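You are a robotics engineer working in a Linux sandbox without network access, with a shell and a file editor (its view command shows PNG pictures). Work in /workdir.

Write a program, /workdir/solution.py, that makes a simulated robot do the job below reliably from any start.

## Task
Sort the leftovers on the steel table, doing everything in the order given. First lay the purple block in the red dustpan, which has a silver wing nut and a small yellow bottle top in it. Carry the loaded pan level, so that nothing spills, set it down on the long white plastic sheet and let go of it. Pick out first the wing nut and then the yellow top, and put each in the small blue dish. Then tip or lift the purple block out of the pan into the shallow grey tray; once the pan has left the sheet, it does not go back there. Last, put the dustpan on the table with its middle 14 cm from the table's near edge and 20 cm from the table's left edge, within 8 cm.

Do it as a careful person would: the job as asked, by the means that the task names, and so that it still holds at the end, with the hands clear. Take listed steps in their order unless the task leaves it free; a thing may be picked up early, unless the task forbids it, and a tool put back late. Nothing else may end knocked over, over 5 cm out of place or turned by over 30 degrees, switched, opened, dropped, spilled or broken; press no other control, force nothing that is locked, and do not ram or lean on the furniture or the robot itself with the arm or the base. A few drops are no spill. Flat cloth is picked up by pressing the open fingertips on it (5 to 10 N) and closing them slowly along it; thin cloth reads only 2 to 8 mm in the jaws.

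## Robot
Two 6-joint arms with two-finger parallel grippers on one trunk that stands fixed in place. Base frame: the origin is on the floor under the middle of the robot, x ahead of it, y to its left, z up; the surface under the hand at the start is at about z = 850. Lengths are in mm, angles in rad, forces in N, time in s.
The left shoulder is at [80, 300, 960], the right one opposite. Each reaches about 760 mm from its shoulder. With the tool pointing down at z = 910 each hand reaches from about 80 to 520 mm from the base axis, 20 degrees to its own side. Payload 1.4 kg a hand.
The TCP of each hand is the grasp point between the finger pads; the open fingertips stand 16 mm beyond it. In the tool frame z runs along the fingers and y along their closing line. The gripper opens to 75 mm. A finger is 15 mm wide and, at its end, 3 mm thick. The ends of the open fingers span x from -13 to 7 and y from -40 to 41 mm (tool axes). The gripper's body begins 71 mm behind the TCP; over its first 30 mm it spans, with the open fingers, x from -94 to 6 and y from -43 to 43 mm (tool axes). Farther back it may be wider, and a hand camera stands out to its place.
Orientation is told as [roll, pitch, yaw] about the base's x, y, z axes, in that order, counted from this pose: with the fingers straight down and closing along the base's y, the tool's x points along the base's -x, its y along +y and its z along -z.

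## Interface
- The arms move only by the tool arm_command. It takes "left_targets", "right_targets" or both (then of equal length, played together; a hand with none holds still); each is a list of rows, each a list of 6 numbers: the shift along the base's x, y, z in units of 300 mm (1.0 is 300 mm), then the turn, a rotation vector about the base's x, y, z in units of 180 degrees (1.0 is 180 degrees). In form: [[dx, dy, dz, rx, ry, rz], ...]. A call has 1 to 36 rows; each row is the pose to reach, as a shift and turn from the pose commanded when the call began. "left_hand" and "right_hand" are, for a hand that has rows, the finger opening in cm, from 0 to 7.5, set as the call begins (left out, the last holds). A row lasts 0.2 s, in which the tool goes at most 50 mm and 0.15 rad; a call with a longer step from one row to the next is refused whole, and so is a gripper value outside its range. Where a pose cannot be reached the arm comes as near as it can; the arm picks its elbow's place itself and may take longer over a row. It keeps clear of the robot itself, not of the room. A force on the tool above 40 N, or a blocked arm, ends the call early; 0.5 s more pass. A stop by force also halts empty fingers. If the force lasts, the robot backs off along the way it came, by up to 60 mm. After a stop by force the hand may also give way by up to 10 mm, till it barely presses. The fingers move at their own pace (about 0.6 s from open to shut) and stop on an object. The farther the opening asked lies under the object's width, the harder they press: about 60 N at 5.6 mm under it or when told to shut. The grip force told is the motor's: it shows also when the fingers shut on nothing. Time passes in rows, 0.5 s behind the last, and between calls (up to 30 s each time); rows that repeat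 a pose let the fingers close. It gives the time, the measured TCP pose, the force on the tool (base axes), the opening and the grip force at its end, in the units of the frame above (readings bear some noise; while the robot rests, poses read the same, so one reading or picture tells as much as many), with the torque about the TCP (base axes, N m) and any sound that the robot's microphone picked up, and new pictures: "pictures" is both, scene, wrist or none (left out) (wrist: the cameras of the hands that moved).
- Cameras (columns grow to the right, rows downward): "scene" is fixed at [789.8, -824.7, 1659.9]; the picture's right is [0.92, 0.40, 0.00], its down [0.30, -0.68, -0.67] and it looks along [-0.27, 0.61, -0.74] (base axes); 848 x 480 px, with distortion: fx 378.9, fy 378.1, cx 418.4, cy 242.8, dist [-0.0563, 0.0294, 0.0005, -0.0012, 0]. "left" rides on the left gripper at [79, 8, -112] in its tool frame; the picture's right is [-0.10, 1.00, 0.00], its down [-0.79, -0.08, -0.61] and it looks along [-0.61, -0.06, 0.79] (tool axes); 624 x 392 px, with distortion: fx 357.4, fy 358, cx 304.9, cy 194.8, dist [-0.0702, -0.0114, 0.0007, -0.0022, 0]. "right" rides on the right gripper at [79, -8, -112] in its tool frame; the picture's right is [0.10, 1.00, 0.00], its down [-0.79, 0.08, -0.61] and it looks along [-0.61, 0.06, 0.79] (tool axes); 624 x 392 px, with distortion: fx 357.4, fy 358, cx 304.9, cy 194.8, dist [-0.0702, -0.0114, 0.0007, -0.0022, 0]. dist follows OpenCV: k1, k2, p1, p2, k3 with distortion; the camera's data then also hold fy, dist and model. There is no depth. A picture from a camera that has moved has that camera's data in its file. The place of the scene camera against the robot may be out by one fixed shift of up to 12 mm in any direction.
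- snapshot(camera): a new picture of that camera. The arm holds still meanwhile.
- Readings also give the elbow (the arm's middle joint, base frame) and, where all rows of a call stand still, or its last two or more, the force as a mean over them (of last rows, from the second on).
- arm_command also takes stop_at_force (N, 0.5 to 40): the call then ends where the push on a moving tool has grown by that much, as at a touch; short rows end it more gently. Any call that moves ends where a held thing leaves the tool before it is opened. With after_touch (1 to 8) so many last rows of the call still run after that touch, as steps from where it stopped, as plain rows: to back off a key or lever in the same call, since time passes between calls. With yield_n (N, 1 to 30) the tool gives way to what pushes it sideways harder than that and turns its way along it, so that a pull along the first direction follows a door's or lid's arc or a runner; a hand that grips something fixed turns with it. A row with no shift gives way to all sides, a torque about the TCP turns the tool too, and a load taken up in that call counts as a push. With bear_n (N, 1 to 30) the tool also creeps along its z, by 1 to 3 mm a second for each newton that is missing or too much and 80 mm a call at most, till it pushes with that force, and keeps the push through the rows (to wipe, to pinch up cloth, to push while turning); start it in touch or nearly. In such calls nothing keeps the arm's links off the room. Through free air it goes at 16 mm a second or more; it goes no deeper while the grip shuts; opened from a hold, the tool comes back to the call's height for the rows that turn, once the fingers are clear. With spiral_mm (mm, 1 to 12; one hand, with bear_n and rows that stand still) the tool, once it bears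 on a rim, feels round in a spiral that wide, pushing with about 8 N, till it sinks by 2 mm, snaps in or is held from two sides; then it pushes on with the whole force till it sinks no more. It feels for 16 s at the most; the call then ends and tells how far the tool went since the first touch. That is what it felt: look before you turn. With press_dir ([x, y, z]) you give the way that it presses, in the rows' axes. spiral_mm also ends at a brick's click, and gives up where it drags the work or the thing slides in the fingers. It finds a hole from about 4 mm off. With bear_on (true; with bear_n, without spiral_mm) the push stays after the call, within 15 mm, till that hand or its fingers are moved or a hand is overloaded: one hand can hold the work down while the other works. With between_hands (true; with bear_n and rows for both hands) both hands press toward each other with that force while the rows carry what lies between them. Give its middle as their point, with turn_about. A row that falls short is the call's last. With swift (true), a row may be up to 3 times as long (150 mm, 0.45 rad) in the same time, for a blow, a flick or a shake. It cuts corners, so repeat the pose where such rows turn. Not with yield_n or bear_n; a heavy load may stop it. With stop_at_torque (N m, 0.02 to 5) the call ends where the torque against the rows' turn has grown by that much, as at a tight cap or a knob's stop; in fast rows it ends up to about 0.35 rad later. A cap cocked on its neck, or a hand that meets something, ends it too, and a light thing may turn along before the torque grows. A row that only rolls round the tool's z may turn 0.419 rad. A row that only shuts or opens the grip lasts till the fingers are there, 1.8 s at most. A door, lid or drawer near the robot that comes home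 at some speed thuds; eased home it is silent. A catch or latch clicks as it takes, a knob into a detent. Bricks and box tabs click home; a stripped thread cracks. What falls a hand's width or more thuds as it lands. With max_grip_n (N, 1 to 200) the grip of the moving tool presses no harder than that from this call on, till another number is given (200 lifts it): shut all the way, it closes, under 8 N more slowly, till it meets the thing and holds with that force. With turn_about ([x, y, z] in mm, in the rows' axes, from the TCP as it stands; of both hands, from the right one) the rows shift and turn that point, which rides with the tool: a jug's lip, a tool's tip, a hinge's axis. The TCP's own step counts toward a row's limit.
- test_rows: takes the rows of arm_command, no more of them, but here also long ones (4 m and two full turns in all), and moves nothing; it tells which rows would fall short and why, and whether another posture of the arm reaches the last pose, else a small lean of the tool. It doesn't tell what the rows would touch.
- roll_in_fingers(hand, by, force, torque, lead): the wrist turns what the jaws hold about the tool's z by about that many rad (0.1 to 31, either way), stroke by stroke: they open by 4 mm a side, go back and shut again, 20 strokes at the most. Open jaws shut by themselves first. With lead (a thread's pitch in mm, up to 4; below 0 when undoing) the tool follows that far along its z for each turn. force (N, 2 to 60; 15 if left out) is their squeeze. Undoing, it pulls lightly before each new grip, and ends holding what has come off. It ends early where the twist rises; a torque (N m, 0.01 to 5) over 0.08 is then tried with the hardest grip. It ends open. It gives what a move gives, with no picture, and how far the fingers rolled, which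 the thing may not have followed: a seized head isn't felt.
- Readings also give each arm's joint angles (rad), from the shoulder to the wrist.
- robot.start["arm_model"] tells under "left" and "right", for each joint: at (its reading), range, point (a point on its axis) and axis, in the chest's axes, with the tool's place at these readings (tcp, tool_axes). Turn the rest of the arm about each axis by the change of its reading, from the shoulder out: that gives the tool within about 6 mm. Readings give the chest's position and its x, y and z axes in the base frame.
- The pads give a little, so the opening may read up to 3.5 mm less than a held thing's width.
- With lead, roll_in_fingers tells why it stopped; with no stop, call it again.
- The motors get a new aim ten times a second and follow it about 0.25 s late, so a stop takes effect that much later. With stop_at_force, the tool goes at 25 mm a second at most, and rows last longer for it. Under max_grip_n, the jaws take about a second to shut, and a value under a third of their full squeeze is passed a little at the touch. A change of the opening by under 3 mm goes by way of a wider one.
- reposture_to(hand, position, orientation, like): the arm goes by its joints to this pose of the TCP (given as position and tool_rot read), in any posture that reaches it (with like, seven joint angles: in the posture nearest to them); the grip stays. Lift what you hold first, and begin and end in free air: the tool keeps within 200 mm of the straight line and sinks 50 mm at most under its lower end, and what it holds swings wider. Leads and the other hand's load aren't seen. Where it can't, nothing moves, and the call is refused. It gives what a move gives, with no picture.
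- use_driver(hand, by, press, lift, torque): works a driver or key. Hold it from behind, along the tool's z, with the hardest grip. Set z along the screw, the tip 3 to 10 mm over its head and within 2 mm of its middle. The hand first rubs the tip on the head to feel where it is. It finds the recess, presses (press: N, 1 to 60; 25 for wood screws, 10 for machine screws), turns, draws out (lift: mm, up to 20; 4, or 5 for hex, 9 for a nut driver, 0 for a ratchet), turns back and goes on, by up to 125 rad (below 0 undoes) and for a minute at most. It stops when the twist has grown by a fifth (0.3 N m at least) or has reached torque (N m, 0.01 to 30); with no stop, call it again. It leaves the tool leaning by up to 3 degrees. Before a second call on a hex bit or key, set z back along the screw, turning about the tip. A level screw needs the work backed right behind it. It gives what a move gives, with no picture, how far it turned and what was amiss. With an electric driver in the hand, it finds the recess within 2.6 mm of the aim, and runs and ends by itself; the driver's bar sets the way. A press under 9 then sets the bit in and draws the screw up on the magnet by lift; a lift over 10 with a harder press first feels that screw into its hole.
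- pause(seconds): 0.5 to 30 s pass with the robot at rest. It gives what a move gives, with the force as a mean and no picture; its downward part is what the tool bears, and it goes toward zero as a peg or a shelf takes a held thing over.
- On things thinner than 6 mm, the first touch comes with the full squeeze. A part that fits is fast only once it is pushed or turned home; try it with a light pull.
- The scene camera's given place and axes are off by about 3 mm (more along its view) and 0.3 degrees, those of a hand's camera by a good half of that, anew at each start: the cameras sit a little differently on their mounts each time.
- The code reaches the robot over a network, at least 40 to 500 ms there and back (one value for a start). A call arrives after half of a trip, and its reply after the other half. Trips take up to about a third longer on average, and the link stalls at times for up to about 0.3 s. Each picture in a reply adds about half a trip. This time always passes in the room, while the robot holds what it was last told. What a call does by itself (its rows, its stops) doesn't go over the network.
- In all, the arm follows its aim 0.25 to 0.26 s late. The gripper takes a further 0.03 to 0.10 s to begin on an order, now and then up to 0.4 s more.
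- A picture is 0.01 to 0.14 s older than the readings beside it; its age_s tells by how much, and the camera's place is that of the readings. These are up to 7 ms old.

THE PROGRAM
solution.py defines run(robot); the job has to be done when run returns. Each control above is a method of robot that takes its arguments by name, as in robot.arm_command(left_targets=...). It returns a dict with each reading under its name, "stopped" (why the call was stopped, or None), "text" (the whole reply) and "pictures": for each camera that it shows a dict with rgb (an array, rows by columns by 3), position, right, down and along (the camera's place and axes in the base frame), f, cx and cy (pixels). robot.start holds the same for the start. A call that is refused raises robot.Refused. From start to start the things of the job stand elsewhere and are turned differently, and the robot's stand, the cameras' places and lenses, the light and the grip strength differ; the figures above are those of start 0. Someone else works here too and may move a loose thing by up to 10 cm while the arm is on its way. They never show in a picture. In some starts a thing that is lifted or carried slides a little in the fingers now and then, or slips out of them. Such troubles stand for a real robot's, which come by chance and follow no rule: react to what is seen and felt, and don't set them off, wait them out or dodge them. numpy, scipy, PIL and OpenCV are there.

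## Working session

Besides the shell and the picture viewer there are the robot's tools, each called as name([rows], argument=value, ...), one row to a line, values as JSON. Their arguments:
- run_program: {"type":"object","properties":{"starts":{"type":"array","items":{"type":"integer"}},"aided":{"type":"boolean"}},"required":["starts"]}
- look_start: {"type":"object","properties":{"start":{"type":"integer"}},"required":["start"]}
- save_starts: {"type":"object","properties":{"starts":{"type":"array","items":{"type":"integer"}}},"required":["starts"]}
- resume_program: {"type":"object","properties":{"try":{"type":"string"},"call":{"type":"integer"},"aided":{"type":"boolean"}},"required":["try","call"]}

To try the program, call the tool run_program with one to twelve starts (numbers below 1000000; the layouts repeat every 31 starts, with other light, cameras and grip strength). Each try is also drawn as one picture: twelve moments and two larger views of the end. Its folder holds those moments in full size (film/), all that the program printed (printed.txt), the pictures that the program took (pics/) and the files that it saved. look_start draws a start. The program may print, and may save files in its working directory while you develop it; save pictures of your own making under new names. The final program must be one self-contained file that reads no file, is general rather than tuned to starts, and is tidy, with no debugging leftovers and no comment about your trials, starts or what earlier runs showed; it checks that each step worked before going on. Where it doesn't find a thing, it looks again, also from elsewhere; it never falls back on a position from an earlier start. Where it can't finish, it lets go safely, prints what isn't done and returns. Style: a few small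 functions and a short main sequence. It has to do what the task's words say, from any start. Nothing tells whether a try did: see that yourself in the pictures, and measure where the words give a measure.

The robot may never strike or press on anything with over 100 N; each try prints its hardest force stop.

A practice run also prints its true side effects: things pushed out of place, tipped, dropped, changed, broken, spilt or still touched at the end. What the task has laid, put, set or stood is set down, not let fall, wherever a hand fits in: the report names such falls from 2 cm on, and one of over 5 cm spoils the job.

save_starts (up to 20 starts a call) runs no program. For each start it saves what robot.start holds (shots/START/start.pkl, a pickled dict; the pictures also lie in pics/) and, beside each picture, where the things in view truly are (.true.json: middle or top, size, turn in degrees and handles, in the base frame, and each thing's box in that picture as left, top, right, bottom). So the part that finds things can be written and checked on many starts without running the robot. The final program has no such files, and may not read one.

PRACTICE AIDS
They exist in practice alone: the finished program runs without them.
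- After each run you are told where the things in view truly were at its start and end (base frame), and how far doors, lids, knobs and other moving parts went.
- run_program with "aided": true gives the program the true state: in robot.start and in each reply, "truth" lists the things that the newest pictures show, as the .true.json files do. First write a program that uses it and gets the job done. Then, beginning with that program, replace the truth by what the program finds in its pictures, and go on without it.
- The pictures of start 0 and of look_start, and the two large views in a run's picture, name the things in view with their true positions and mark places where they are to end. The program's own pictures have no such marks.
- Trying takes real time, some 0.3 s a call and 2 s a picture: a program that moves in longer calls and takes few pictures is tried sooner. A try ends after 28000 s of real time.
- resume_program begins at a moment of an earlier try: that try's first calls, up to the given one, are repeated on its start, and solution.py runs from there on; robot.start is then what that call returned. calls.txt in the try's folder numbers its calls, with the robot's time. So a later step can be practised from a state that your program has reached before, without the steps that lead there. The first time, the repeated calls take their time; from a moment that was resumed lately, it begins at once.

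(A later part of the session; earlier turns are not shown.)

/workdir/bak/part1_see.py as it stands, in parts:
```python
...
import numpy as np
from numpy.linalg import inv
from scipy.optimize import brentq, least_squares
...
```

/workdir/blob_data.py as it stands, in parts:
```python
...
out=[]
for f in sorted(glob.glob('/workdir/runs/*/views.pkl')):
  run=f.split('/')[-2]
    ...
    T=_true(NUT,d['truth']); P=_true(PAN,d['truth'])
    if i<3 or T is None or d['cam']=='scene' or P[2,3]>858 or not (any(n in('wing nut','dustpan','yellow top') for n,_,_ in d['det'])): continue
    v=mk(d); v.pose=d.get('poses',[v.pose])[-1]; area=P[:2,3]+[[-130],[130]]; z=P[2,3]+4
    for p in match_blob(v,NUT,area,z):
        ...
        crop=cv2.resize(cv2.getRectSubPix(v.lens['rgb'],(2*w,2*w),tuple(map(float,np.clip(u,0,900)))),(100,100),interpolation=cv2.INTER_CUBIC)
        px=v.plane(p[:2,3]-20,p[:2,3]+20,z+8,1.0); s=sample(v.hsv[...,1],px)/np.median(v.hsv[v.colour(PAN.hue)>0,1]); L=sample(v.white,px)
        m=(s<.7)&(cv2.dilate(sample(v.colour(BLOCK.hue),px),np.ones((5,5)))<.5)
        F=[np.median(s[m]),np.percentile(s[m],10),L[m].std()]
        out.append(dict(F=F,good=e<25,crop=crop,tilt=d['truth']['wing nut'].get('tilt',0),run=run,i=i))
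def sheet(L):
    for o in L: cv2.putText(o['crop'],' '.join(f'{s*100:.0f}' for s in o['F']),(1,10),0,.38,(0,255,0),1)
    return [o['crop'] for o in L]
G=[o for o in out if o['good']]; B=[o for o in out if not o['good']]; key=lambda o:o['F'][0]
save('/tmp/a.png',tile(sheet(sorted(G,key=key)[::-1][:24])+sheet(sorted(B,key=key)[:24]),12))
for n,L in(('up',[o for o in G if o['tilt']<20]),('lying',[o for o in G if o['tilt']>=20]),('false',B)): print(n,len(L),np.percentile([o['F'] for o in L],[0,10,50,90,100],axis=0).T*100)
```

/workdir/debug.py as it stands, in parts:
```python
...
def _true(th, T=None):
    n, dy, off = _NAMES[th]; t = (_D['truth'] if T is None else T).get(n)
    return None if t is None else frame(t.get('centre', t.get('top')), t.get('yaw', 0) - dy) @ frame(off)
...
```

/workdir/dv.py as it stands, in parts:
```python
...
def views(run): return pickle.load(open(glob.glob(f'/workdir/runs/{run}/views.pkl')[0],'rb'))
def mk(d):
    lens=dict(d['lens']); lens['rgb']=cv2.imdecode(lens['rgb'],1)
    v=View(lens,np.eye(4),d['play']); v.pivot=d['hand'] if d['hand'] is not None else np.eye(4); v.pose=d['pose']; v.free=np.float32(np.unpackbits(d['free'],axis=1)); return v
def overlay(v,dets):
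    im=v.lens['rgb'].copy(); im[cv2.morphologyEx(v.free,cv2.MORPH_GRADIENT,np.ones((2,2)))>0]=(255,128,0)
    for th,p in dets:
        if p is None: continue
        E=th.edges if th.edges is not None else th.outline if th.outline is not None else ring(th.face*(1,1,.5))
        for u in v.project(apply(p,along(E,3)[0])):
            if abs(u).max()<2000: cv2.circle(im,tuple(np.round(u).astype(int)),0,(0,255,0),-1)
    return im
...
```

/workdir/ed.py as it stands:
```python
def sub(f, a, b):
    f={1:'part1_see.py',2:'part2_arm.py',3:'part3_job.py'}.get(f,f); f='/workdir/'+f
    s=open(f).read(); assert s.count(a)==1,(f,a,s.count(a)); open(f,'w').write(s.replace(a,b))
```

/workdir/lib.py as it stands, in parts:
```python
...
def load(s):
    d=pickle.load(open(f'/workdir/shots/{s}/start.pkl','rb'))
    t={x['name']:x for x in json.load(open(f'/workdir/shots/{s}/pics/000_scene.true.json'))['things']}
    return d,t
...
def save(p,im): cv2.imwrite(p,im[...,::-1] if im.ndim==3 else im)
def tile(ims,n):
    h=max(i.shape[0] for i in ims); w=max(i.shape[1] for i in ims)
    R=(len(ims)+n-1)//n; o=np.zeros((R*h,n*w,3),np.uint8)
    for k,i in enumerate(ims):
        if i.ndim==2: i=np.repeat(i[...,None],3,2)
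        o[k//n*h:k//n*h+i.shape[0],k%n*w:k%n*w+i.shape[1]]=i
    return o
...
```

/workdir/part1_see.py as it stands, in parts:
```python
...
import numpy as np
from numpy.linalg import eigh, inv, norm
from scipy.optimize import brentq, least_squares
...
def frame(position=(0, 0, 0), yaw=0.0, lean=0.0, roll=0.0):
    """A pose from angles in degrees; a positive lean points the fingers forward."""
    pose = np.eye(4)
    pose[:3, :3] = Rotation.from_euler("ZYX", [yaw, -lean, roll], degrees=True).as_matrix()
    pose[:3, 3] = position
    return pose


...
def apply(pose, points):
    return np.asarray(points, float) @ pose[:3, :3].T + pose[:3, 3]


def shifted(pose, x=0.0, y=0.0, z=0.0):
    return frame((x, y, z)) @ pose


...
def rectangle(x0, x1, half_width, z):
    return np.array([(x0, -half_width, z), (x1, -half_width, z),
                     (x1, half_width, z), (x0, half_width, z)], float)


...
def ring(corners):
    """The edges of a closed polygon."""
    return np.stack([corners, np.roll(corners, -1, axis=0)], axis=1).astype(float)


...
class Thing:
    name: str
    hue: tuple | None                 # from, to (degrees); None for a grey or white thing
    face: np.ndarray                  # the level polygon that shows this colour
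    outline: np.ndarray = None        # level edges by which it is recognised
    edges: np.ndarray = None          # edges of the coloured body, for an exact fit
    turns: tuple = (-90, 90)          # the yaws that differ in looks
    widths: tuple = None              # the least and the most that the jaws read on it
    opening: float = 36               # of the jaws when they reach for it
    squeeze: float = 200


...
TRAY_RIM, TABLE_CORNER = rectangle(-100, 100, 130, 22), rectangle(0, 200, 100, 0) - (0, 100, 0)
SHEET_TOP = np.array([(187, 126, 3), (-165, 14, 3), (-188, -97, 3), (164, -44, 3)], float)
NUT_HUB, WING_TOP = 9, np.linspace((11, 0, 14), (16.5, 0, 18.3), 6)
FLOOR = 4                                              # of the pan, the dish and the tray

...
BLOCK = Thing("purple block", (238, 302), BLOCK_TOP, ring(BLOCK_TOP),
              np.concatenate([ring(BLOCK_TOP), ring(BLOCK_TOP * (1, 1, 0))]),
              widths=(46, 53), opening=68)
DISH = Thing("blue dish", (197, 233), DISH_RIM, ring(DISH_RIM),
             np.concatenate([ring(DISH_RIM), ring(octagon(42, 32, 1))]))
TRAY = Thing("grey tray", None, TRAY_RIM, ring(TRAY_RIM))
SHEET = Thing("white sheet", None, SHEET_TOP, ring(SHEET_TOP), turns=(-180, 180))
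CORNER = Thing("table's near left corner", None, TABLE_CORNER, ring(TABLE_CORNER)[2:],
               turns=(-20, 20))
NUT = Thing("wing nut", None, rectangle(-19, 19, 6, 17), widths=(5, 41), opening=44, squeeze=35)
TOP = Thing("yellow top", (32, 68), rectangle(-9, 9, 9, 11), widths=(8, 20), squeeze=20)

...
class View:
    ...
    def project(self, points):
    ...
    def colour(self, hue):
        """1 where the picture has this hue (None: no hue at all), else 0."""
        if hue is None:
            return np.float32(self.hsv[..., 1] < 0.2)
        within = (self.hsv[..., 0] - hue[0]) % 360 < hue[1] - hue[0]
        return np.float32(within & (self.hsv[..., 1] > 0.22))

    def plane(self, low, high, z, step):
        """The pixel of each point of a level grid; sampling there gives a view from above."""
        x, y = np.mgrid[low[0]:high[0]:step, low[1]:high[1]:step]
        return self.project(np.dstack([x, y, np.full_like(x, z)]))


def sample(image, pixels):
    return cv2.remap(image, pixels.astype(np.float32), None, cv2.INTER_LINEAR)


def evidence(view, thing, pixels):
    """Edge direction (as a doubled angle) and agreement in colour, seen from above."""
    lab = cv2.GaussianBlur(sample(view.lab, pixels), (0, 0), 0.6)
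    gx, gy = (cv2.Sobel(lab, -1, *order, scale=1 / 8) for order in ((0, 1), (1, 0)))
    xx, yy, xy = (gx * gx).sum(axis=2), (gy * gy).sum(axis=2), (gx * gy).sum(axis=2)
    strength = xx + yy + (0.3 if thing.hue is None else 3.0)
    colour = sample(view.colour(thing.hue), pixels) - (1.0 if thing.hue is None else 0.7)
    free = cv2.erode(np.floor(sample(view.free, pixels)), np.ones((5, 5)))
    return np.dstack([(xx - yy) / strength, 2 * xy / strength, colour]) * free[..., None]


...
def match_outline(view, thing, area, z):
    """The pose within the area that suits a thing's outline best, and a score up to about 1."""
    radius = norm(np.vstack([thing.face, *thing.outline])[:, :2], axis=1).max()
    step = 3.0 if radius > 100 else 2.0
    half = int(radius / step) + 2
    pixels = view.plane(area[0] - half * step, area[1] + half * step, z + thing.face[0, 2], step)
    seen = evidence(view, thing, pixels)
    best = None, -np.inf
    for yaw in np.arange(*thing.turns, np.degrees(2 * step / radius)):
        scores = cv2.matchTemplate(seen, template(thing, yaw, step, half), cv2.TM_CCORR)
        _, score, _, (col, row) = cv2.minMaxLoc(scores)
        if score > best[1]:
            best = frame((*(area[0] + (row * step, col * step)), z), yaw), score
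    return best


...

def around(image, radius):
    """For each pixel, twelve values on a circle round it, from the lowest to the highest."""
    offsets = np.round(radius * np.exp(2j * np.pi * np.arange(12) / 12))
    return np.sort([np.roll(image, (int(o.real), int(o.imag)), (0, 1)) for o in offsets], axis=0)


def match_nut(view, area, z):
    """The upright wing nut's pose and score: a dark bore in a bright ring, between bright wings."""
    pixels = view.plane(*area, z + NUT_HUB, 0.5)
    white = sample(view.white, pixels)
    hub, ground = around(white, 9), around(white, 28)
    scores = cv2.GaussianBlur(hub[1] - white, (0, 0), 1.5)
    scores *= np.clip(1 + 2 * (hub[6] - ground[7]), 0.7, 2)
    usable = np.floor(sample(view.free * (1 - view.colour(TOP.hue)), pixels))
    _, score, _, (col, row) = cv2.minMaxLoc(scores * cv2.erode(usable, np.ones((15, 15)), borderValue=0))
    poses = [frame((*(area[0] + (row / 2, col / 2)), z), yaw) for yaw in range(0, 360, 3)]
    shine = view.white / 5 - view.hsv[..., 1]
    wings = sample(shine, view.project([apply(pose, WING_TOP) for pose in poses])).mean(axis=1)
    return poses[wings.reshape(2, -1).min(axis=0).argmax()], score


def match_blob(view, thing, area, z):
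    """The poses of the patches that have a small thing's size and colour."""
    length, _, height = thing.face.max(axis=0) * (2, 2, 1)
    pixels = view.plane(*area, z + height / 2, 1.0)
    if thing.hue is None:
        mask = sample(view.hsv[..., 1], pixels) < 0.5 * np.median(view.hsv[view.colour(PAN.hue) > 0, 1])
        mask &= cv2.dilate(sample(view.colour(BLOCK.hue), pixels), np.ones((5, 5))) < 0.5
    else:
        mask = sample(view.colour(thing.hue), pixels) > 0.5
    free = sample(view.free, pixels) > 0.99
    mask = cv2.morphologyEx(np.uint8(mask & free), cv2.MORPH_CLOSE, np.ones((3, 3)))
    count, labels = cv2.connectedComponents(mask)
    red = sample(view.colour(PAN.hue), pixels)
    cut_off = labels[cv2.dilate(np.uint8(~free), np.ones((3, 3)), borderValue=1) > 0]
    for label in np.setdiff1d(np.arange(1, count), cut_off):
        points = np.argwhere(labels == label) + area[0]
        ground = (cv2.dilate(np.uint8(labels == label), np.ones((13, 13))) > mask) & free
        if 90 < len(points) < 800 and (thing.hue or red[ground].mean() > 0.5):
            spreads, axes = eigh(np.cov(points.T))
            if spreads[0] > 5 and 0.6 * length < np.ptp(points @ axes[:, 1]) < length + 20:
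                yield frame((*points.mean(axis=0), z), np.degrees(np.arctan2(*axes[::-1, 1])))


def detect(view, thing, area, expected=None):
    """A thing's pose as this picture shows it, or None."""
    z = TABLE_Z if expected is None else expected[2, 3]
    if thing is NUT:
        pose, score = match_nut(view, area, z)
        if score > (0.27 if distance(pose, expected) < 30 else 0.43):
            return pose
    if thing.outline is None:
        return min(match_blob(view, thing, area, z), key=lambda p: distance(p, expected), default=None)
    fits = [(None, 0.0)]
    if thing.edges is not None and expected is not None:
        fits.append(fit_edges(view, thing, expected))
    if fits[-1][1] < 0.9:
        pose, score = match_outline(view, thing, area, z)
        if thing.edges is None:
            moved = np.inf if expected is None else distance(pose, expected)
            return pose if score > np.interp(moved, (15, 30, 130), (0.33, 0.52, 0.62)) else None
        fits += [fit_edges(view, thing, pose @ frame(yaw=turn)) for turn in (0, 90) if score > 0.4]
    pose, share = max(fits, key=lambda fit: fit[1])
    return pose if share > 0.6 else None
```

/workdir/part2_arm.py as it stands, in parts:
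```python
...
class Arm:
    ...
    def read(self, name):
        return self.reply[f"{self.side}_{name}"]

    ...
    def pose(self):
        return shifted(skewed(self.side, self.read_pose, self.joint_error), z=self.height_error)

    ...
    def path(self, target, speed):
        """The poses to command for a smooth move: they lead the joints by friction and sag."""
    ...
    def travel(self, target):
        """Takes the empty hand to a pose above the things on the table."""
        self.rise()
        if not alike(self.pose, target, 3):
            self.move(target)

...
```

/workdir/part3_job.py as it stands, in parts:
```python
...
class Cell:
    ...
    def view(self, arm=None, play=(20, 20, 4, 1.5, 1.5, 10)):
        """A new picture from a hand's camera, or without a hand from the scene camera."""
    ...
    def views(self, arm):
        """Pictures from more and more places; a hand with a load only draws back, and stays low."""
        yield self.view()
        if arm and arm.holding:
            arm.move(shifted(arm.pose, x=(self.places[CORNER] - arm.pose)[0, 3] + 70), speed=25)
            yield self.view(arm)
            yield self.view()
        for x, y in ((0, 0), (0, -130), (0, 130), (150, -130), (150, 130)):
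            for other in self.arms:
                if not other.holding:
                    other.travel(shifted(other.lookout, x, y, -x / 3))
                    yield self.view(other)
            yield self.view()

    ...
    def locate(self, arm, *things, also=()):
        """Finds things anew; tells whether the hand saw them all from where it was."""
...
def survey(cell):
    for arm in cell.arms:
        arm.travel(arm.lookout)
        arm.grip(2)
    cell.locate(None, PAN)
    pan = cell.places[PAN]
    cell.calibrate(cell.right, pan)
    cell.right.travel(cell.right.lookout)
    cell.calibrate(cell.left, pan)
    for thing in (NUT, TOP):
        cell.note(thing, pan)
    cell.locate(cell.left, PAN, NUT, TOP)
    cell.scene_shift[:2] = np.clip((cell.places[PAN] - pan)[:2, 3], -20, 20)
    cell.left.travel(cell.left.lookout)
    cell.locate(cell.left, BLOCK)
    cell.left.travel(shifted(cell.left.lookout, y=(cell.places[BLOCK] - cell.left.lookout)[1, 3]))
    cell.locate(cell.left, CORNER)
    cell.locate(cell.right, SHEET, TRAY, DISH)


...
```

View /tmp/a.png

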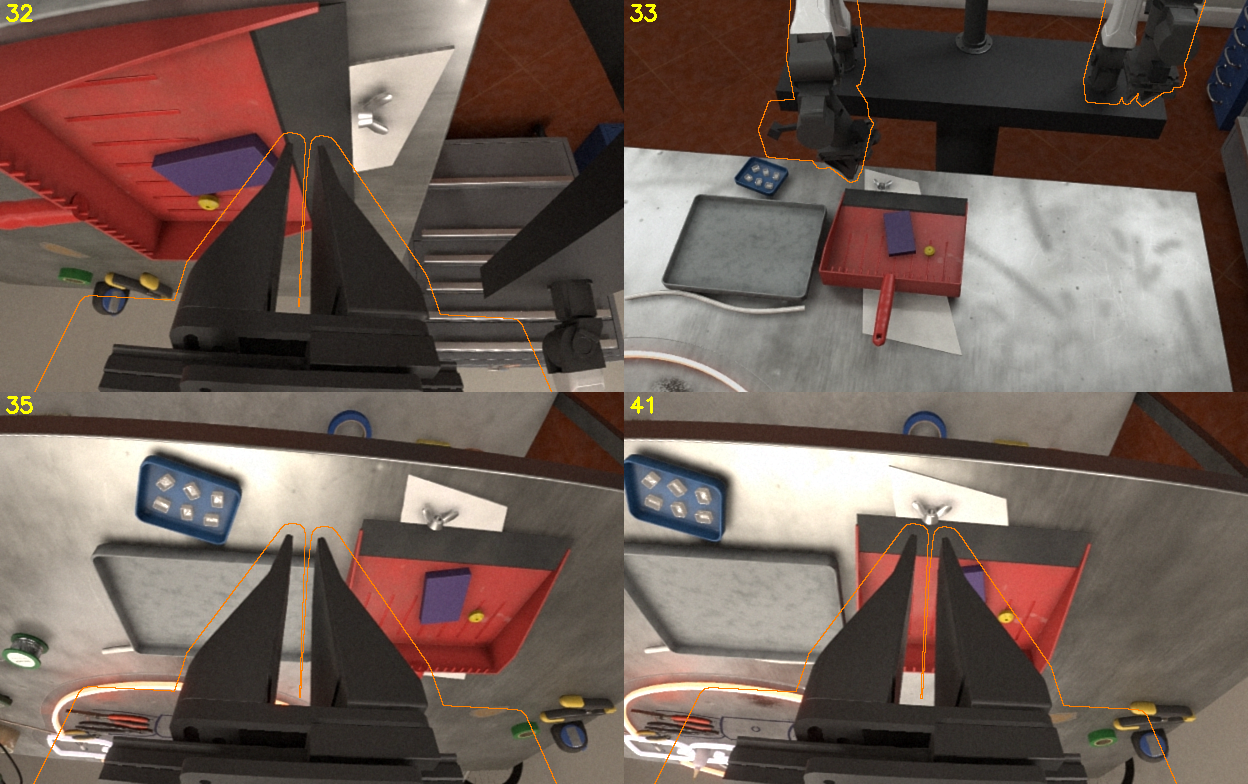

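```bash
cd /workdir && python3 - <<'EOF'
from ed import sub
s=open('part1_see.py').read()
a=s.index('def match_blob'); b=s.index('def detect(')
new='''def stands_out(view, pixels):
    """Where something grey differs from the ground round it, seen from above."""
    lab = np.uint8(sample(view.lab, pixels) + 100)
    ground = cv2.medianBlur(lab, 45)
    grey = sample(view.hsv[..., 1] + view.colour(BLOCK.hue), pixels) < 0.3
    return grey & (norm(cv2.absdiff(lab, ground), axis=2) > 10) & (ground[..., 2] > 92)


def match_blob(view, thing, area, z):
    """The poses of the patches that have a small thing's size, and its colour or metal's gleam."""
    length, _, height = thing.face.max(axis=0) * (2, 2, 1)
    pixels = view.plane(*area, z + height / 2, 1.0)
    mask = sample(view.colour(thing.hue), pixels) > 0.5 if thing.hue else stands_out(view, pixels)
    free, white = sample(view.free, pixels) > 0.99, sample(view.white, pixels)
    mask = cv2.morphologyEx(np.uint8(mask & free), cv2.MORPH_CLOSE, np.ones((3, 3)))
    count, labels = cv2.connectedComponents(cv2.morphologyEx(mask, cv2.MORPH_OPEN, np.ones((3, 3))))
    cut_off = labels[cv2.dilate(np.uint8(~free), np.ones((3, 3)), borderValue=1) > 0]
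    for label in np.setdiff1d(np.arange(1, count), cut_off):
        points = np.argwhere(labels == label) + area[0]
        if 90 < len(points) < 900 and (thing.hue or white[labels == label].std() > 0.1):
            spreads, axes = eigh(np.cov(points.T))
            if spreads[0] > 5 and 0.6 * length < np.ptp(points @ axes[:, 1]) < length + 20:
                view.F = [len(points)/100, white[labels == label].std(), spreads[0]/100, np.ptp(points @ axes[:, 1])/100, white[cv2.erode(np.uint8(labels == label),np.ones((3,3)))>0].std()]
                yield frame((*points.mean(axis=0), z), np.degrees(np.arctan2(*axes[::-1, 1])))


'''
open('part1_see.py','w').write(s[:a]+new+s[b:])
s=open('blob_data.py').read()
a=s.index("        px=v.plane"); b=s.index("        out.append")
s=s[:a]+"        F=v.F\n"+s[b:]
s=s.replace("area=P[:2,3]+[[-130],[130]]","area=P[:2,3]+[[-220,-330],[130,130]]").replace("('wing nut','dustpan','yellow top')","('wing nut','dustpan','yellow top','blue dish')").replace("key=lambda o:o['F'][0]","key=lambda o:-o['F'][4]").replace("' '.join(f'{s*100:.0f}' for s in o['F']),(1,10),0,.38","' '.join(f'{s*100:.0f}' for s in o['F']),(1,10),0,.33").replace("sheet(sorted(G,key=key)[::-1][:24])+sheet(sorted(B,key=key)[:24])","sheet(sorted([o for o in G if o['tilt']>20],key=key)[::-1][:24])+sheet(sorted(B,key=key)[:48])")
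open('blob_data.py','w').write(s)
sub(3,'''    cell.left.travel(cell.left.lookout)
    cell.locate(cell.left, BLOCK)
    cell.left.travel(shifted(cell.left.lookout, y=(cell.places[BLOCK] - cell.left.lookout)[1, 3]))
    cell.locate(cell.left, CORNER)
''','''    cell.left.travel(shifted(cell.left.lookout, -70, 110, -15))
    cell.locate(cell.left, CORNER, BLOCK)
''')
sub(3,'''        for x, y in ((0, 0), (0, -130), (0, 130), (150, -130), (150, 130)):''','''        for x, y in ((0, 0), (-60, -130), (-60, 130), (150, -130), (150, 130)):''')
sub(3,'x, y, -x / 3))','x, y, -abs(x) / 3))')
EOF
time python3 blob_data.py 014
```

```text
up 41 [[167.  195.  239.  342.  504. ]
 [ 19.8  32.   38.2  47.2  57. ]
 [  5.1   6.1   8.4  13.6  35.3]
 [ 24.2  26.9  37.2  48.4  57.2]
 [ 18.2  27.9  37.5  52.9  60.3]]
lying 21 [[206.  219.  330.  447.  540. ]
 [ 13.5  24.2  29.5  34.   37.6]
 [  5.1   5.5  11.6  20.4  37.2]
 [ 28.2  32.5  35.1  42.4  51.8]
 [ 11.9  19.4  27.2  33.4  35.7]]
false 199 [[129.  180.8 282.  493.8 784. ]
 [ 10.   11.2  17.4  30.5  60.6]
 [  5.4   6.1  13.5  29.2  39. ]
 [ 23.1  24.9  29.7  42.1  57.7]
 [  3.1   5.8   9.6  21.7  63.6]]
real	0m30.141s
user	0m30.313s
sys	0m1.643s
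```

View /tmp/a.png

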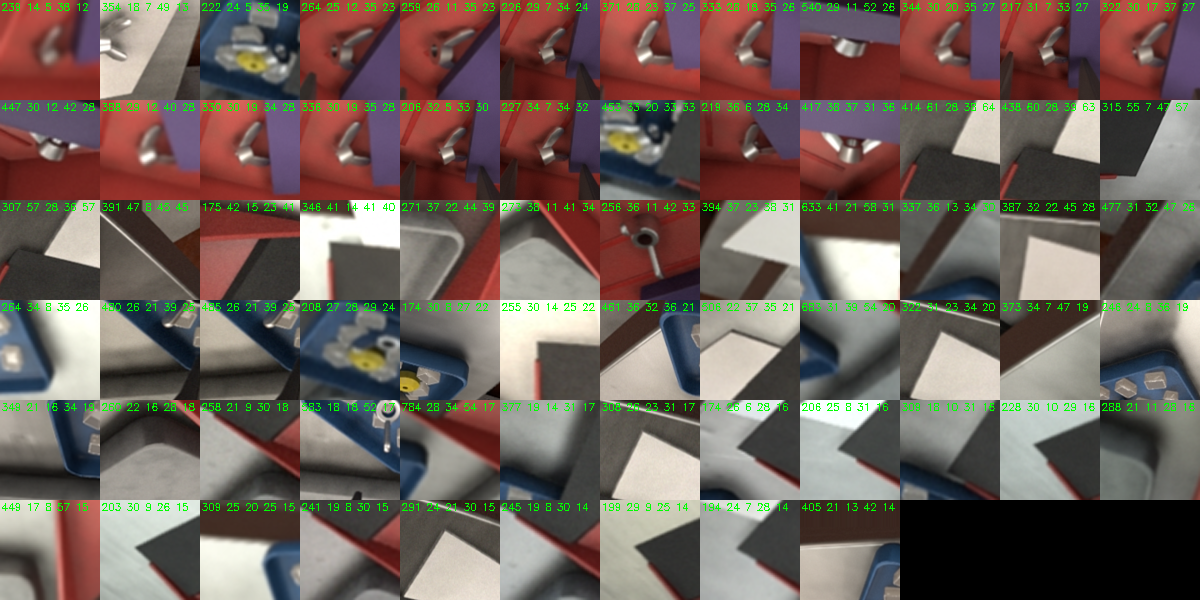

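```bash
cd /workdir && python3 - <<'EOF'
from ed import sub
s=open('part1_see.py').read()
a=s.index('def stands_out'); b=s.index('def match_blob(')
new='''def stands_out(view, pixels):
    """Where, seen from above, something grey ends within a short way in every direction."""
    lab = sample(view.lab, pixels)
    changes = [np.abs(around(lab, radius, 24) - lab).max(axis=3) for radius in (5, 10, 18, 28)]
    grey = sample(view.hsv[..., 1] + view.colour(BLOCK.hue), pixels) < 0.3
    dish = cv2.blur(sample(view.colour(DISH.hue), pixels), (25, 25)) > 0.1
    return grey & ~dish & (np.max(changes, axis=0).min(axis=0) > 7)


'''
open('part1_see.py','w').write(s[:a]+new+s[b:])
sub(1,'''def around(image, radius):
    """For each pixel, twelve values on a circle round it, from the lowest to the highest."""
    offsets = np.round(radius * np.exp(2j * np.pi * np.arange(12) / 12))
    return np.sort([np.roll(image, (int(o.real), int(o.imag)), (0, 1)) for o in offsets], axis=0)
''','''def around(image, radius, count):
    """For each pixel, so many values on a circle round it."""
    offsets = np.round(radius * np.exp(2j * np.pi * np.arange(count) / count))
    return np.array([np.roll(image, (int(o.real), int(o.imag)), (0, 1)) for o in offsets])
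''')
sub(1,'hub, ground = around(white, 9), around(white, 28)','hub, ground = (np.sort(around(white, radius, 12), axis=0) for radius in (9, 28))')
sub(1,'''    mask = cv2.morphologyEx(np.uint8(mask & free), cv2.MORPH_CLOSE, np.ones((3, 3)))
''','''    mask = cv2.morphologyEx(np.uint8(mask & free), cv2.MORPH_CLOSE, np.ones((5, 5)))
''')
EOF
time python3 blob_data.py 014
```

```text
up 39 [[182.  224.8 258.  325.4 495. ]
 [ 19.8  32.7  41.   52.5  57.4]
 [  5.    6.2   7.9  13.2  21.6]
 [ 24.2  26.4  39.2  50.3  57.4]
 [ 18.1  33.1  45.9  62.7  69.7]]
lying 19 [[224.  238.6 334.  654.6 862. ]
 [ 14.2  24.1  29.9  36.8  44.8]
 [  5.6   7.4  18.   42.4  43.9]
 [ 32.2  33.6  35.7  44.   46.2]
 [ 11.9  23.3  27.2  37.1  45.5]]
false 58 [[130.  159.7 255.5 484.6 582. ]
 [ 11.7  17.1  21.   35.7  40.6]
 [  5.1   5.6  10.1  25.3  53.2]
 [ 22.8  25.5  35.2  45.6  55.4]
 [  8.9  10.8  15.9  31.   38.7]]
real	4m42.138s
user	4m19.350s
sys	0m24.642s
```

View /tmp/a.png

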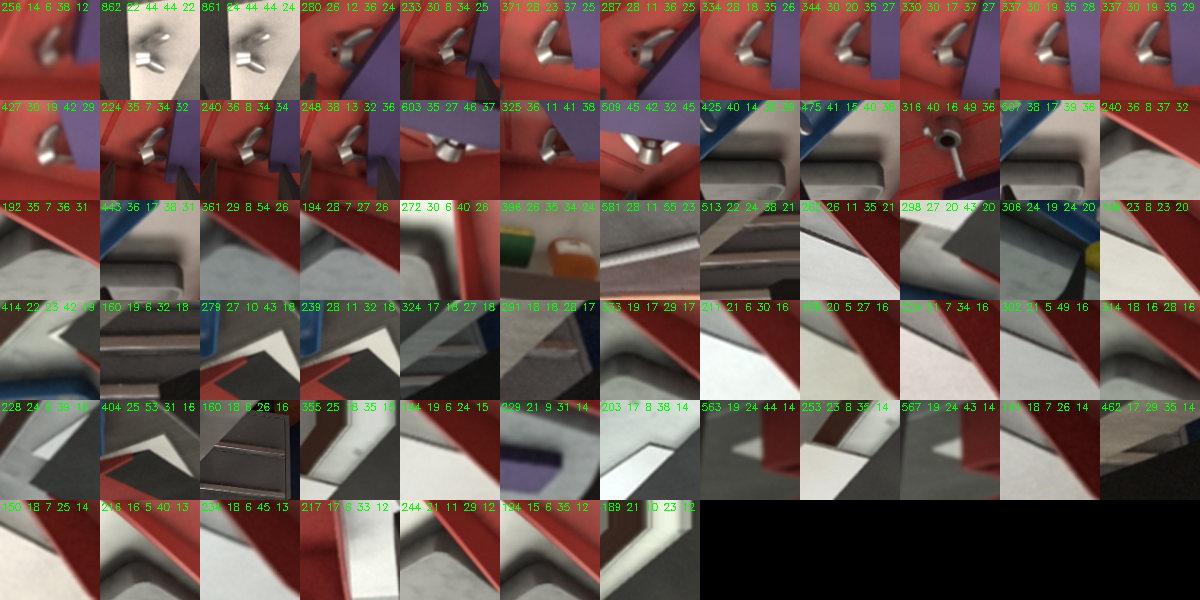

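```bash
cd /workdir && cat > /tmp/r.py <<'EOF'
import sys; sys.path.insert(0,'/workdir')
from dv import *; from dv import _true
ims=[]
for run,i in(('018_start13',32),('018_start13',35),('017_start11',24),('017_start11',35)):
    d=views(run)[i]; v=mk(d); c=np.array(d['truth']['wing nut']['centre']); print(d['truth']['wing nut'])
    im=sample(v.lens['rgb'],v.plane(c[:2]-30,c[:2]+30,c[2],1/6)).copy()
    for k in range(0,360,30): im[k,::4]=(0,255,0); im[::4,k]=(0,255,0)
    ims.append(im[:360,:360])
save('/tmp/a.png',tile(ims,4))
EOF
python3 /tmp/r.py | cut -c1-250
```

```text
{'name': 'wing nut', 'centre': [401.0, -156.0, 859.0], 'size': [38.0, 12.0, 19.0], 'yaw': 89.0, 'tilt': 90, 'foot_top_z': [853.0, 865.0]}
{'name': 'wing nut', 'centre': [401.0, -156.0, 859.0], 'size': [38.0, 12.0, 19.0], 'yaw': 89.0, 'tilt': 90, 'foot_top_z': [853.0, 865.0]}
{'name': 'wing nut', 'centre': [583.0, -216.0, 862.0], 'size': [38.0, 12.0, 19.0], 'yaw': -147.0, 'tilt': 114, 'foot_top_z': [852.0, 871.0]}
{'name': 'wing nut', 'centre': [584.0, -216.0, 862.0], 'size': [38.0, 12.0, 19.0], 'yaw': -151.0, 'tilt': 114, 'foot_top_z': [852.0, 871.0]}
```

View /tmp/a.png

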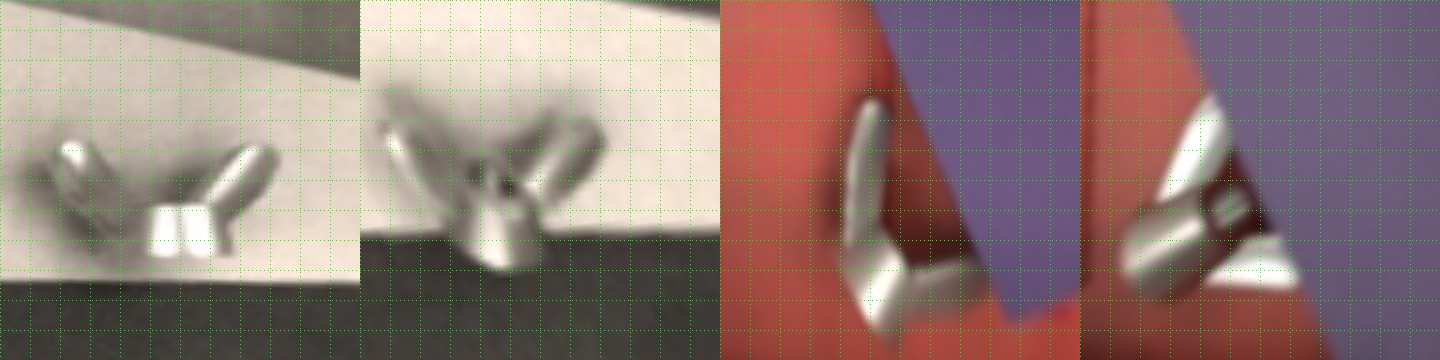

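```bash
cd /workdir && python3 - <<'EOF'
from ed import sub
s=open('part1_see.py').read()
a=s.index('def stands_out'); b=s.index('def detect(')
new='''def match_top(view, area, z):
    """The poses of the patches that have the bottle top's size and colour."""
    pixels = view.plane(*area, z + TOP.face[0, 2] / 2, 1.0)
    hidden = np.uint8(sample(view.free, pixels) < 0.99)
    mask = np.uint8(sample(view.colour(TOP.hue) * view.free, pixels) > 0.5)
    count, labels = cv2.connectedComponents(cv2.morphologyEx(mask, cv2.MORPH_CLOSE, None))
    cut_off = labels[cv2.dilate(hidden, None, borderValue=1) > 0]
    for label in np.setdiff1d(np.arange(1, count), cut_off):
        points = np.argwhere(labels == label)
        width, length = sorted(cv2.minAreaRect(points)[1])
        if 90 < len(points) < 800 and width > 8 and length < 38:
            yield frame((*(points.mean(axis=0) + area[0]), z))


'''
open('part1_see.py','w').write(s[:a]+new+s[b:])
sub(1,'import eigh, inv','import inv')
sub(1,'''def around(image, radius, count):
    """For each pixel, so many values on a circle round it."""
    offsets = np.round(radius * np.exp(2j * np.pi * np.arange(count) / count))
    return np.array([np.roll(image, (int(o.real), int(o.imag)), (0, 1)) for o in offsets])
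''','''def around(image, radius):
    """For each pixel, twelve values on a circle round it, from the lowest to the highest."""
    offsets = np.round(radius * np.exp(2j * np.pi * np.arange(12) / 12))
    return np.sort([np.roll(image, (int(o.real), int(o.imag)), (0, 1)) for o in offsets], axis=0)
''')
sub(1,'hub, ground = (np.sort(around(white, radius, 12), axis=0) for radius in (9, 28))','hub, ground = around(white, 9), around(white, 28)')
sub(1,'''FLOOR = 4  ''','''NUT_SIDE = np.array([[(0, -9, 6), (6, -9, 6)], [(6, -9, 6), (6, -4, 6)], [(2, -9, 6), (2, -1, 6)],
                     [(8, -4, 6), (18, 6, 6)], [(4, 0, 6), (14, 9, 6)], [(6, -2, 6), (16, 7, 6)]])
FLOOR = 4  ''')
sub(1,'''TOP = Thing(''','''TIPPED_NUT = Thing("wing nut on its side", None, rectangle(-4, 4, 3, 6) - (0, 5, 0),
                   np.vstack([NUT_SIDE, NUT_SIDE * (-1, 1, 1)]), turns=(-180, 180), contrast=10)
TOP = Thing(''')
sub(1,'''    widths: tuple = None  ''','''    contrast: float = 3               # squared change of colour that makes half an edge
    widths: tuple = None  ''')
sub(1,'ring(TRAY_RIM))','ring(TRAY_RIM), contrast=0.3)')
sub(1,'ring(SHEET_TOP), turns=(-180, 180))','ring(SHEET_TOP), turns=(-180, 180), contrast=0.3)')
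sub(1,'turns=(-20, 20))','turns=(-20, 20), contrast=0.3)')
sub(1,'(0.3 if thing.hue is None else 3.0)','thing.contrast')
sub(1,'step = 3.0 if radius > 100 else 2.0','step = min(np.ceil(radius / 50), 3)')
EOF
cat > tip_data.py <<'EOF'
from dv import *; from dv import _true
out=[]; TIPPED_NUT.contrast=float(sys.argv[2]); k=0
for f in sorted(glob.glob('/workdir/runs/*/views.pkl')):
  run=f.split('/')[-2]
  if run<sys.argv[1] or run[:3]=='015': continue
  for i,d in enumerate(views(run)):
    t=d['truth'].get('wing nut')
    if i<3 or t is None or t['centre'][2]>870 or not (any(n in('wing nut',) for n,_,_ in d['det'])): continue
    v=mk(d); v.pose=d.get('poses',[v.pose])[-1]; c=np.array(t['centre']); area=c[:2]+[[-130],[130]]; z=t['foot_top_z'][0] if 'foot_top_z' in t else c[2]-9
    D=_true(DISH,d['truth']); indish=D is not None and norm(D[:2,3]-c[:2])<45
    k+=1
    if (t.get('tilt',0)<30 or indish) and k%3: continue
    p,sc=match_outline(v,TIPPED_NUT,area,z); u=v.project(apply(p,(0,0,6))); rng=norm(p[:3,3]-v.pose[:3,3])
    e=norm(u-v.project(c))*rng/358; w=int(30*358/rng)+1
    crop=cv2.resize(cv2.getRectSubPix(overlay(v,[(TIPPED_NUT,p)]),(2*w,2*w),tuple(map(float,np.clip(u,0,900)))),(100,100),interpolation=cv2.INTER_CUBIC)
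    cv2.putText(crop,f"{sc*100:.0f} {d['cam'][0]} {t.get('tilt',0)}",(1,10),0,.38,(0,255,255),1)
    out.append(dict(sc=sc,good=e<25,crop=crop,tilt=0 if indish else t.get('tilt',0)))
G=sorted([o for o in out if o['good'] and o['tilt']>30],key=lambda o:o['sc']); B=sorted([o for o in out if not o['good']],key=lambda o:-o['sc'])
save('/tmp/a.png',tile([o['crop'] for o in G[:36]+B[:24]],12))
print(np.array([o['sc'] for o in G])*100, len(B), np.percentile([o['sc'] for o in B],[50,75,90,97,100])*100)
EOF
time python3 tip_data.py 017 10
```

```text
[30.6 33.4 33.5 34.5 35.6 36.3 37.4 37.4 39.5 42.6] 42 [37.  42.2 44.5 46.8 49.5]
real	0m45.525s
user	0m45.634s
sys	0m0.116s
```

View /tmp/a.png

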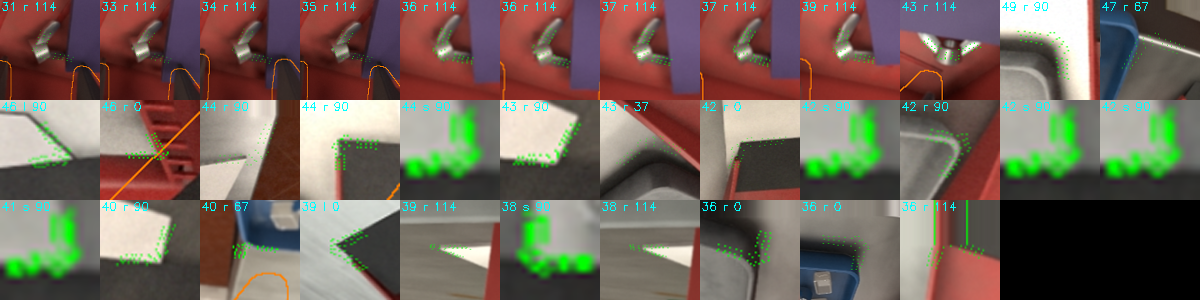

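```bash
cd /workdir && python3 - <<'EOF'
from ed import sub
sub(1,'''NUT_SIDE = np.array([[(0, -9, 6), (6, -9, 6)], [(6, -9, 6), (6, -4, 6)], [(2, -9, 6), (2, -1, 6)],
                     [(8, -4, 6), (18, 6, 6)], [(4, 0, 6), (14, 9, 6)], [(6, -2, 6), (16, 7, 6)]])
''','')
sub(1,'''TIPPED_NUT = Thing("wing nut on its side", None, rectangle(-4, 4, 3, 6) - (0, 5, 0),
                   np.vstack([NUT_SIDE, NUT_SIDE * (-1, 1, 1)]), turns=(-180, 180), contrast=10)
''','')
sub(1,'''    contrast: float = 3               # squared change of colour that makes half an edge
''','')
s=open('part1_see.py').read().replace(', contrast=0.3','').replace('thing.contrast','(0.3 if thing.hue is None else 3.0)').replace('step = min(np.ceil(radius / 50), 3)','step = 3.0 if radius > 100 else 2.0'); open('part1_see.py','w').write(s)
sub(1,'def match_top(','''def match_tipped_nut(view, area, z):
    """The pose and score of a wing nut on its side: fine grey streaks that run several ways."""
    pixels = view.plane(*area, z + 6, 1.0)
    white = np.uint8(50 * sample(view.white, pixels) + 200)
    usable = sample(view.free * (1 - view.colour(DISH.hue)), pixels) > 0.99
    gleam = np.float32(white) - cv2.medianBlur(white, 9)
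    gleam *= cv2.erode(np.uint8(usable), np.ones((11, 11)), borderValue=0)
    gleam *= np.clip(2 - 5 * sample(view.hsv[..., 1], pixels), 0, 1)
    _, score, _, (col, row) = cv2.minMaxLoc(cv2.blur(cv2.cornerMinEigenVal(gleam, 9), (21, 21)))
    points = np.argwhere(np.abs(gleam) > 5)
    points = points[norm(points - (row, col), axis=1) < 24]
    if len(points) < 20:
        return None, 0.0
    dx, dy, *middle = cv2.fitLine(points, cv2.DIST_L2, 0, 0.01, 0.01).ravel()
    return frame((*(area[0] + middle), z), np.degrees(np.arctan2(dy, dx))), np.sqrt(score) / 10


def match_top(''')
s=open('tip_data.py').read().replace("TIPPED_NUT.contrast=float(sys.argv[2]); ","").replace("p,sc=match_outline(v,TIPPED_NUT,area,z); u=","p,sc=match_tipped_nut(v,area,z)\n    if p is None: continue\n    u=").replace("TIPPED_NUT","NUT").replace("and k%3","and k%1").replace("if i<3 or","if i<3 or d['cam']=='scene' or")
s+="print('upright',np.percentile([o['sc'] for o in out if o['good'] and o['tilt']<=30],[0,10,50])*100)\n"
open('tip_data.py','w').write(s)
EOF
time python3 tip_data.py 014
```

```text
[20.1 24.7 29.2 33.9 33.9 35.6 35.6 36.7 36.8 37.2 38.2 38.8 39.4 39.8 42.  42.2 43.8 46.4 46.8 70.5] 53 [26.9 38.1 44.7 47.1 68.8]
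upright [17.2 43.4 71.3]
real	0m11.841s
user	0m11.661s
sys	0m0.268s
```

View /tmp/a.png

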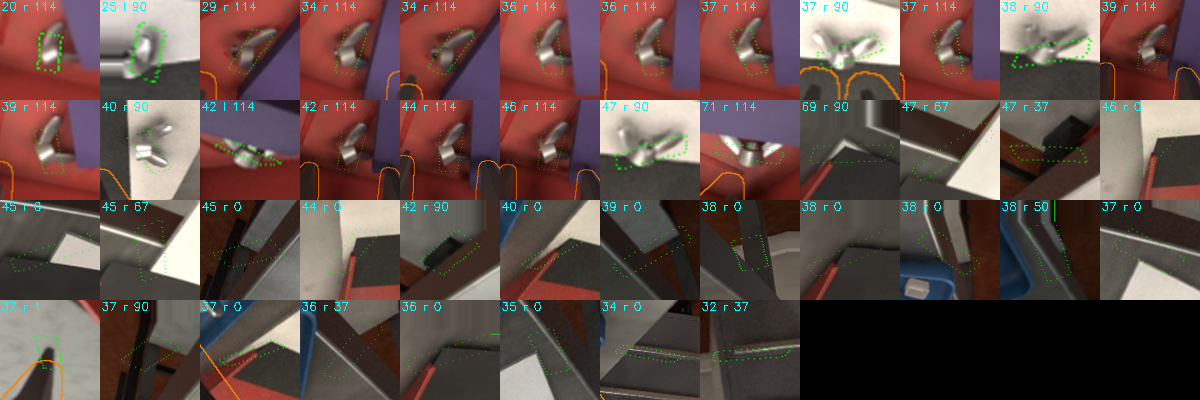

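```bash
cd /workdir && cat > /tmp/v.py <<'EOF'
import sys; sys.path.insert(0,'/workdir')
from dv import *; from dv import _true
import os
if not os.path.exists('/tmp/tip.pkl'):
  D=[]
  for f in sorted(glob.glob('/workdir/runs/*/views.pkl')):
    run=f.split('/')[-2]
    if run<'014' or run[:3]=='015': continue
    for i,d in enumerate(views(run)):
      t=d['truth'].get('wing nut')
      if i<3 or d['cam']=='scene' or t is None or t['centre'][2]>870 or not (any(n in('wing nut',) for n,_,_ in d['det'])): continue
      v=mk(d); v.pose=d.get('poses',[v.pose])[-1]; c=np.array(t['centre']); area=c[:2]+[[-130],[130]]; z=t['foot_top_z'][0] if 'foot_top_z' in t else c[2]-9
      Dp=_true(DISH,d['truth']); indish=Dp is not None and norm(Dp[:2,3]-c[:2])<45
      px=v.plane(*area,z+6,1.); free=sample(v.free*(1-v.colour(DISH.hue)),px)>.99; n=int(_true(CORNER,d['truth'])[0,3]+8-area[0,0]); free[:max(n,0)]=0
      D.append(dict(w=np.exp(sample(v.white,px)),s=sample(v.hsv[...,1],px),free=free,kind='dish' if indish else 'hid' if free[115:145,115:145].mean()<.9 else 'tip' if t.get('tilt',0)>30 else 'up',run=run,i=i))
  pickle.dump(D,open('/tmp/tip.pkl','wb'))
D=pickle.load(open('/tmp/tip.pkl','rb')); near=norm(np.mgrid[:260,:260]-130,axis=0)
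def ev(name,f):
    T,F=[],[]
    for d in D:
        g=f(d)*cv2.erode(np.uint8(d['free']),np.ones((11,11)),borderValue=0)*np.clip(2-5*d['s'],0,1)
        S=np.sqrt(cv2.blur(cv2.cornerMinEigenVal(np.float32(g),B),(21,21)).clip(0))[:260,:260]
        if d['kind']=='tip': T.append(S[near<22].max())
        F.append(S[near>50].max())
    m=np.median(T); print(name,B,'med',round(m,2),'true',np.percentile(T,[0,10,25])/m*100,'false',np.percentile(F,[50,90,97,100])/m*100)
def lin(d): return np.uint8(np.clip(d['w']*200,0,255))
def res(d,k=9): w=lin(d); return np.float32(w)-cv2.medianBlur(w,k)
for B in (5,9,17):
    ev('lin',res); ev('pos',lambda d:res(d).clip(0)); ev('clip15',lambda d:res(d).clip(-15,15)); ev('pos15',lambda d:res(d).clip(0,15)); ev('k13c15',lambda d:res(d,13).clip(-15,15))
EOF
python3 /tmp/v.py
```

```text
lin 5 med 6.23 true [53.4 61.8 91.1] false [ 39.9  84.7 106.5 125.1]
pos 5 med 5.65 true [54.2 65.3 88.8] false [ 34.5  80.3 105.9 134.8]
clip15 5 med 3.43 true [62.9 84.  92.8] false [ 51.9  73.3  83.4 112.9]
pos15 5 med 2.83 true [62.6 88.3 94.2] false [ 45.4  69.3  86.  114.2]
k13c15 5 med 3.13 true [67.1 73.3 84.9] false [ 63.4  89.3  97.7 131.5]
lin 9 med 7.13 true [51.9 61.9 84.6] false [ 37.   79.8  96.6 111.7]
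pos 9 med 6.57 true [52.7 63.9 82.6] false [ 30.1  73.8  98.6 116.2]
clip15 9 med 3.96 true [61.5 86.6 89.3] false [ 49.6  69.   77.4 101. ]
pos15 9 med 3.26 true [63.7 89.7 97.6] false [ 43.   66.7  81.1 104.8]
k13c15 9 med 3.85 true [65.7 72.1 86. ] false [ 59.9  82.5  90.5 111.5]
lin 17 med 7.26 true [52.7 58.4 78.2] false [ 35.   79.8  95.  116. ]
pos 17 med 6.64 true [54.6 61.  77.5] false [ 31.5  74.7  96.1 110.9]
clip15 17 med 4.17 true [59.3 80.  82.9] false [47.8 68.6 77.2 87. ]
pos15 17 med 3.42 true [62.8 83.7 89.5] false [40.3 64.9 73.4 90.6]
k13c15 17 med 4.06 true [65.1 71.  83.4] false [57.6 79.4 87.4 97.5]
```

```bash
cd /workdir && python3 - <<'EOF'
s=open('/tmp/v.py').read(); s=s[:s.index('for B in (5')]
s+='''for B in (17,25):
    for k in (7,9):
        ev(f'k{k} pos10',lambda d:res(d,k).clip(0,10)); ev(f'k{k} pos2-10',lambda d:(res(d,k)-2).clip(0,10)); ev(f'k{k} clip8',lambda d:res(d,k).clip(-8,8));  ev(f'k{k} clip5,15',lambda d:res(d,k).clip(-5,15))
'''
exec(s)
EOF
```

```text
k7 pos10 17 med 2.5 true [64.8 77.8 87.7] false [40.1 59.  67.6 81. ]
k7 pos2-10 17 med 2.38 true [67.1 76.3 89.1] false [33.1 58.9 67.7 82.1]
k7 clip8 17 med 2.62 true [66.3 78.5 84.6] false [49.4 68.9 77.7 90.5]
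k7 clip5,15 17 med 3.57 true [63.8 77.7 87.9] false [40.  62.3 71.3 81. ]
k9 pos10 17 med 2.49 true [67.1 82.8 89. ] false [47.5 64.2 74.9 85.6]
k9 pos2-10 17 med 2.46 true [65.1 83.3 88.9] false [41.8 63.5 71.4 84.6]
k9 clip8 17 med 2.62 true [69.1 79.9 85. ] false [56.2 75.2 82.9 97. ]
k9 clip5,15 17 med 3.75 true [62.9 84.  87.3] false [44.4 65.3 76.  82.8]
k7 pos10 25 med 2.28 true [66.  78.2 84.9] false [39.7 58.4 75.5 90.7]
k7 pos2-10 25 med 2.16 true [67.5 77.4 86.5] false [33.5 57.8 76.  93.6]
k7 clip8 25 med 2.37 true [66.2 78.4 83.1] false [ 50.4  74.   86.4 106.3]
k7 clip5,15 25 med 3.18 true [65.  80.1 87.3] false [ 41.4  62.9  77.5 101.4]
k9 pos10 25 med 2.32 true [65.6 80.8 85.3] false [45.4 66.6 81.1 88. ]
k9 pos2-10 25 med 2.27 true [64.  81.3 85.6] false [39.9 63.2 78.5 87.2]
k9 clip8 25 med 2.34 true [69.5 81.7 85.7] false [ 58.3  83.6  95.6 114.5]
k9 clip5,15 25 med 3.37 true [63.5 83.5 87.6] false [45.1 67.3 79.8 97.9]
```

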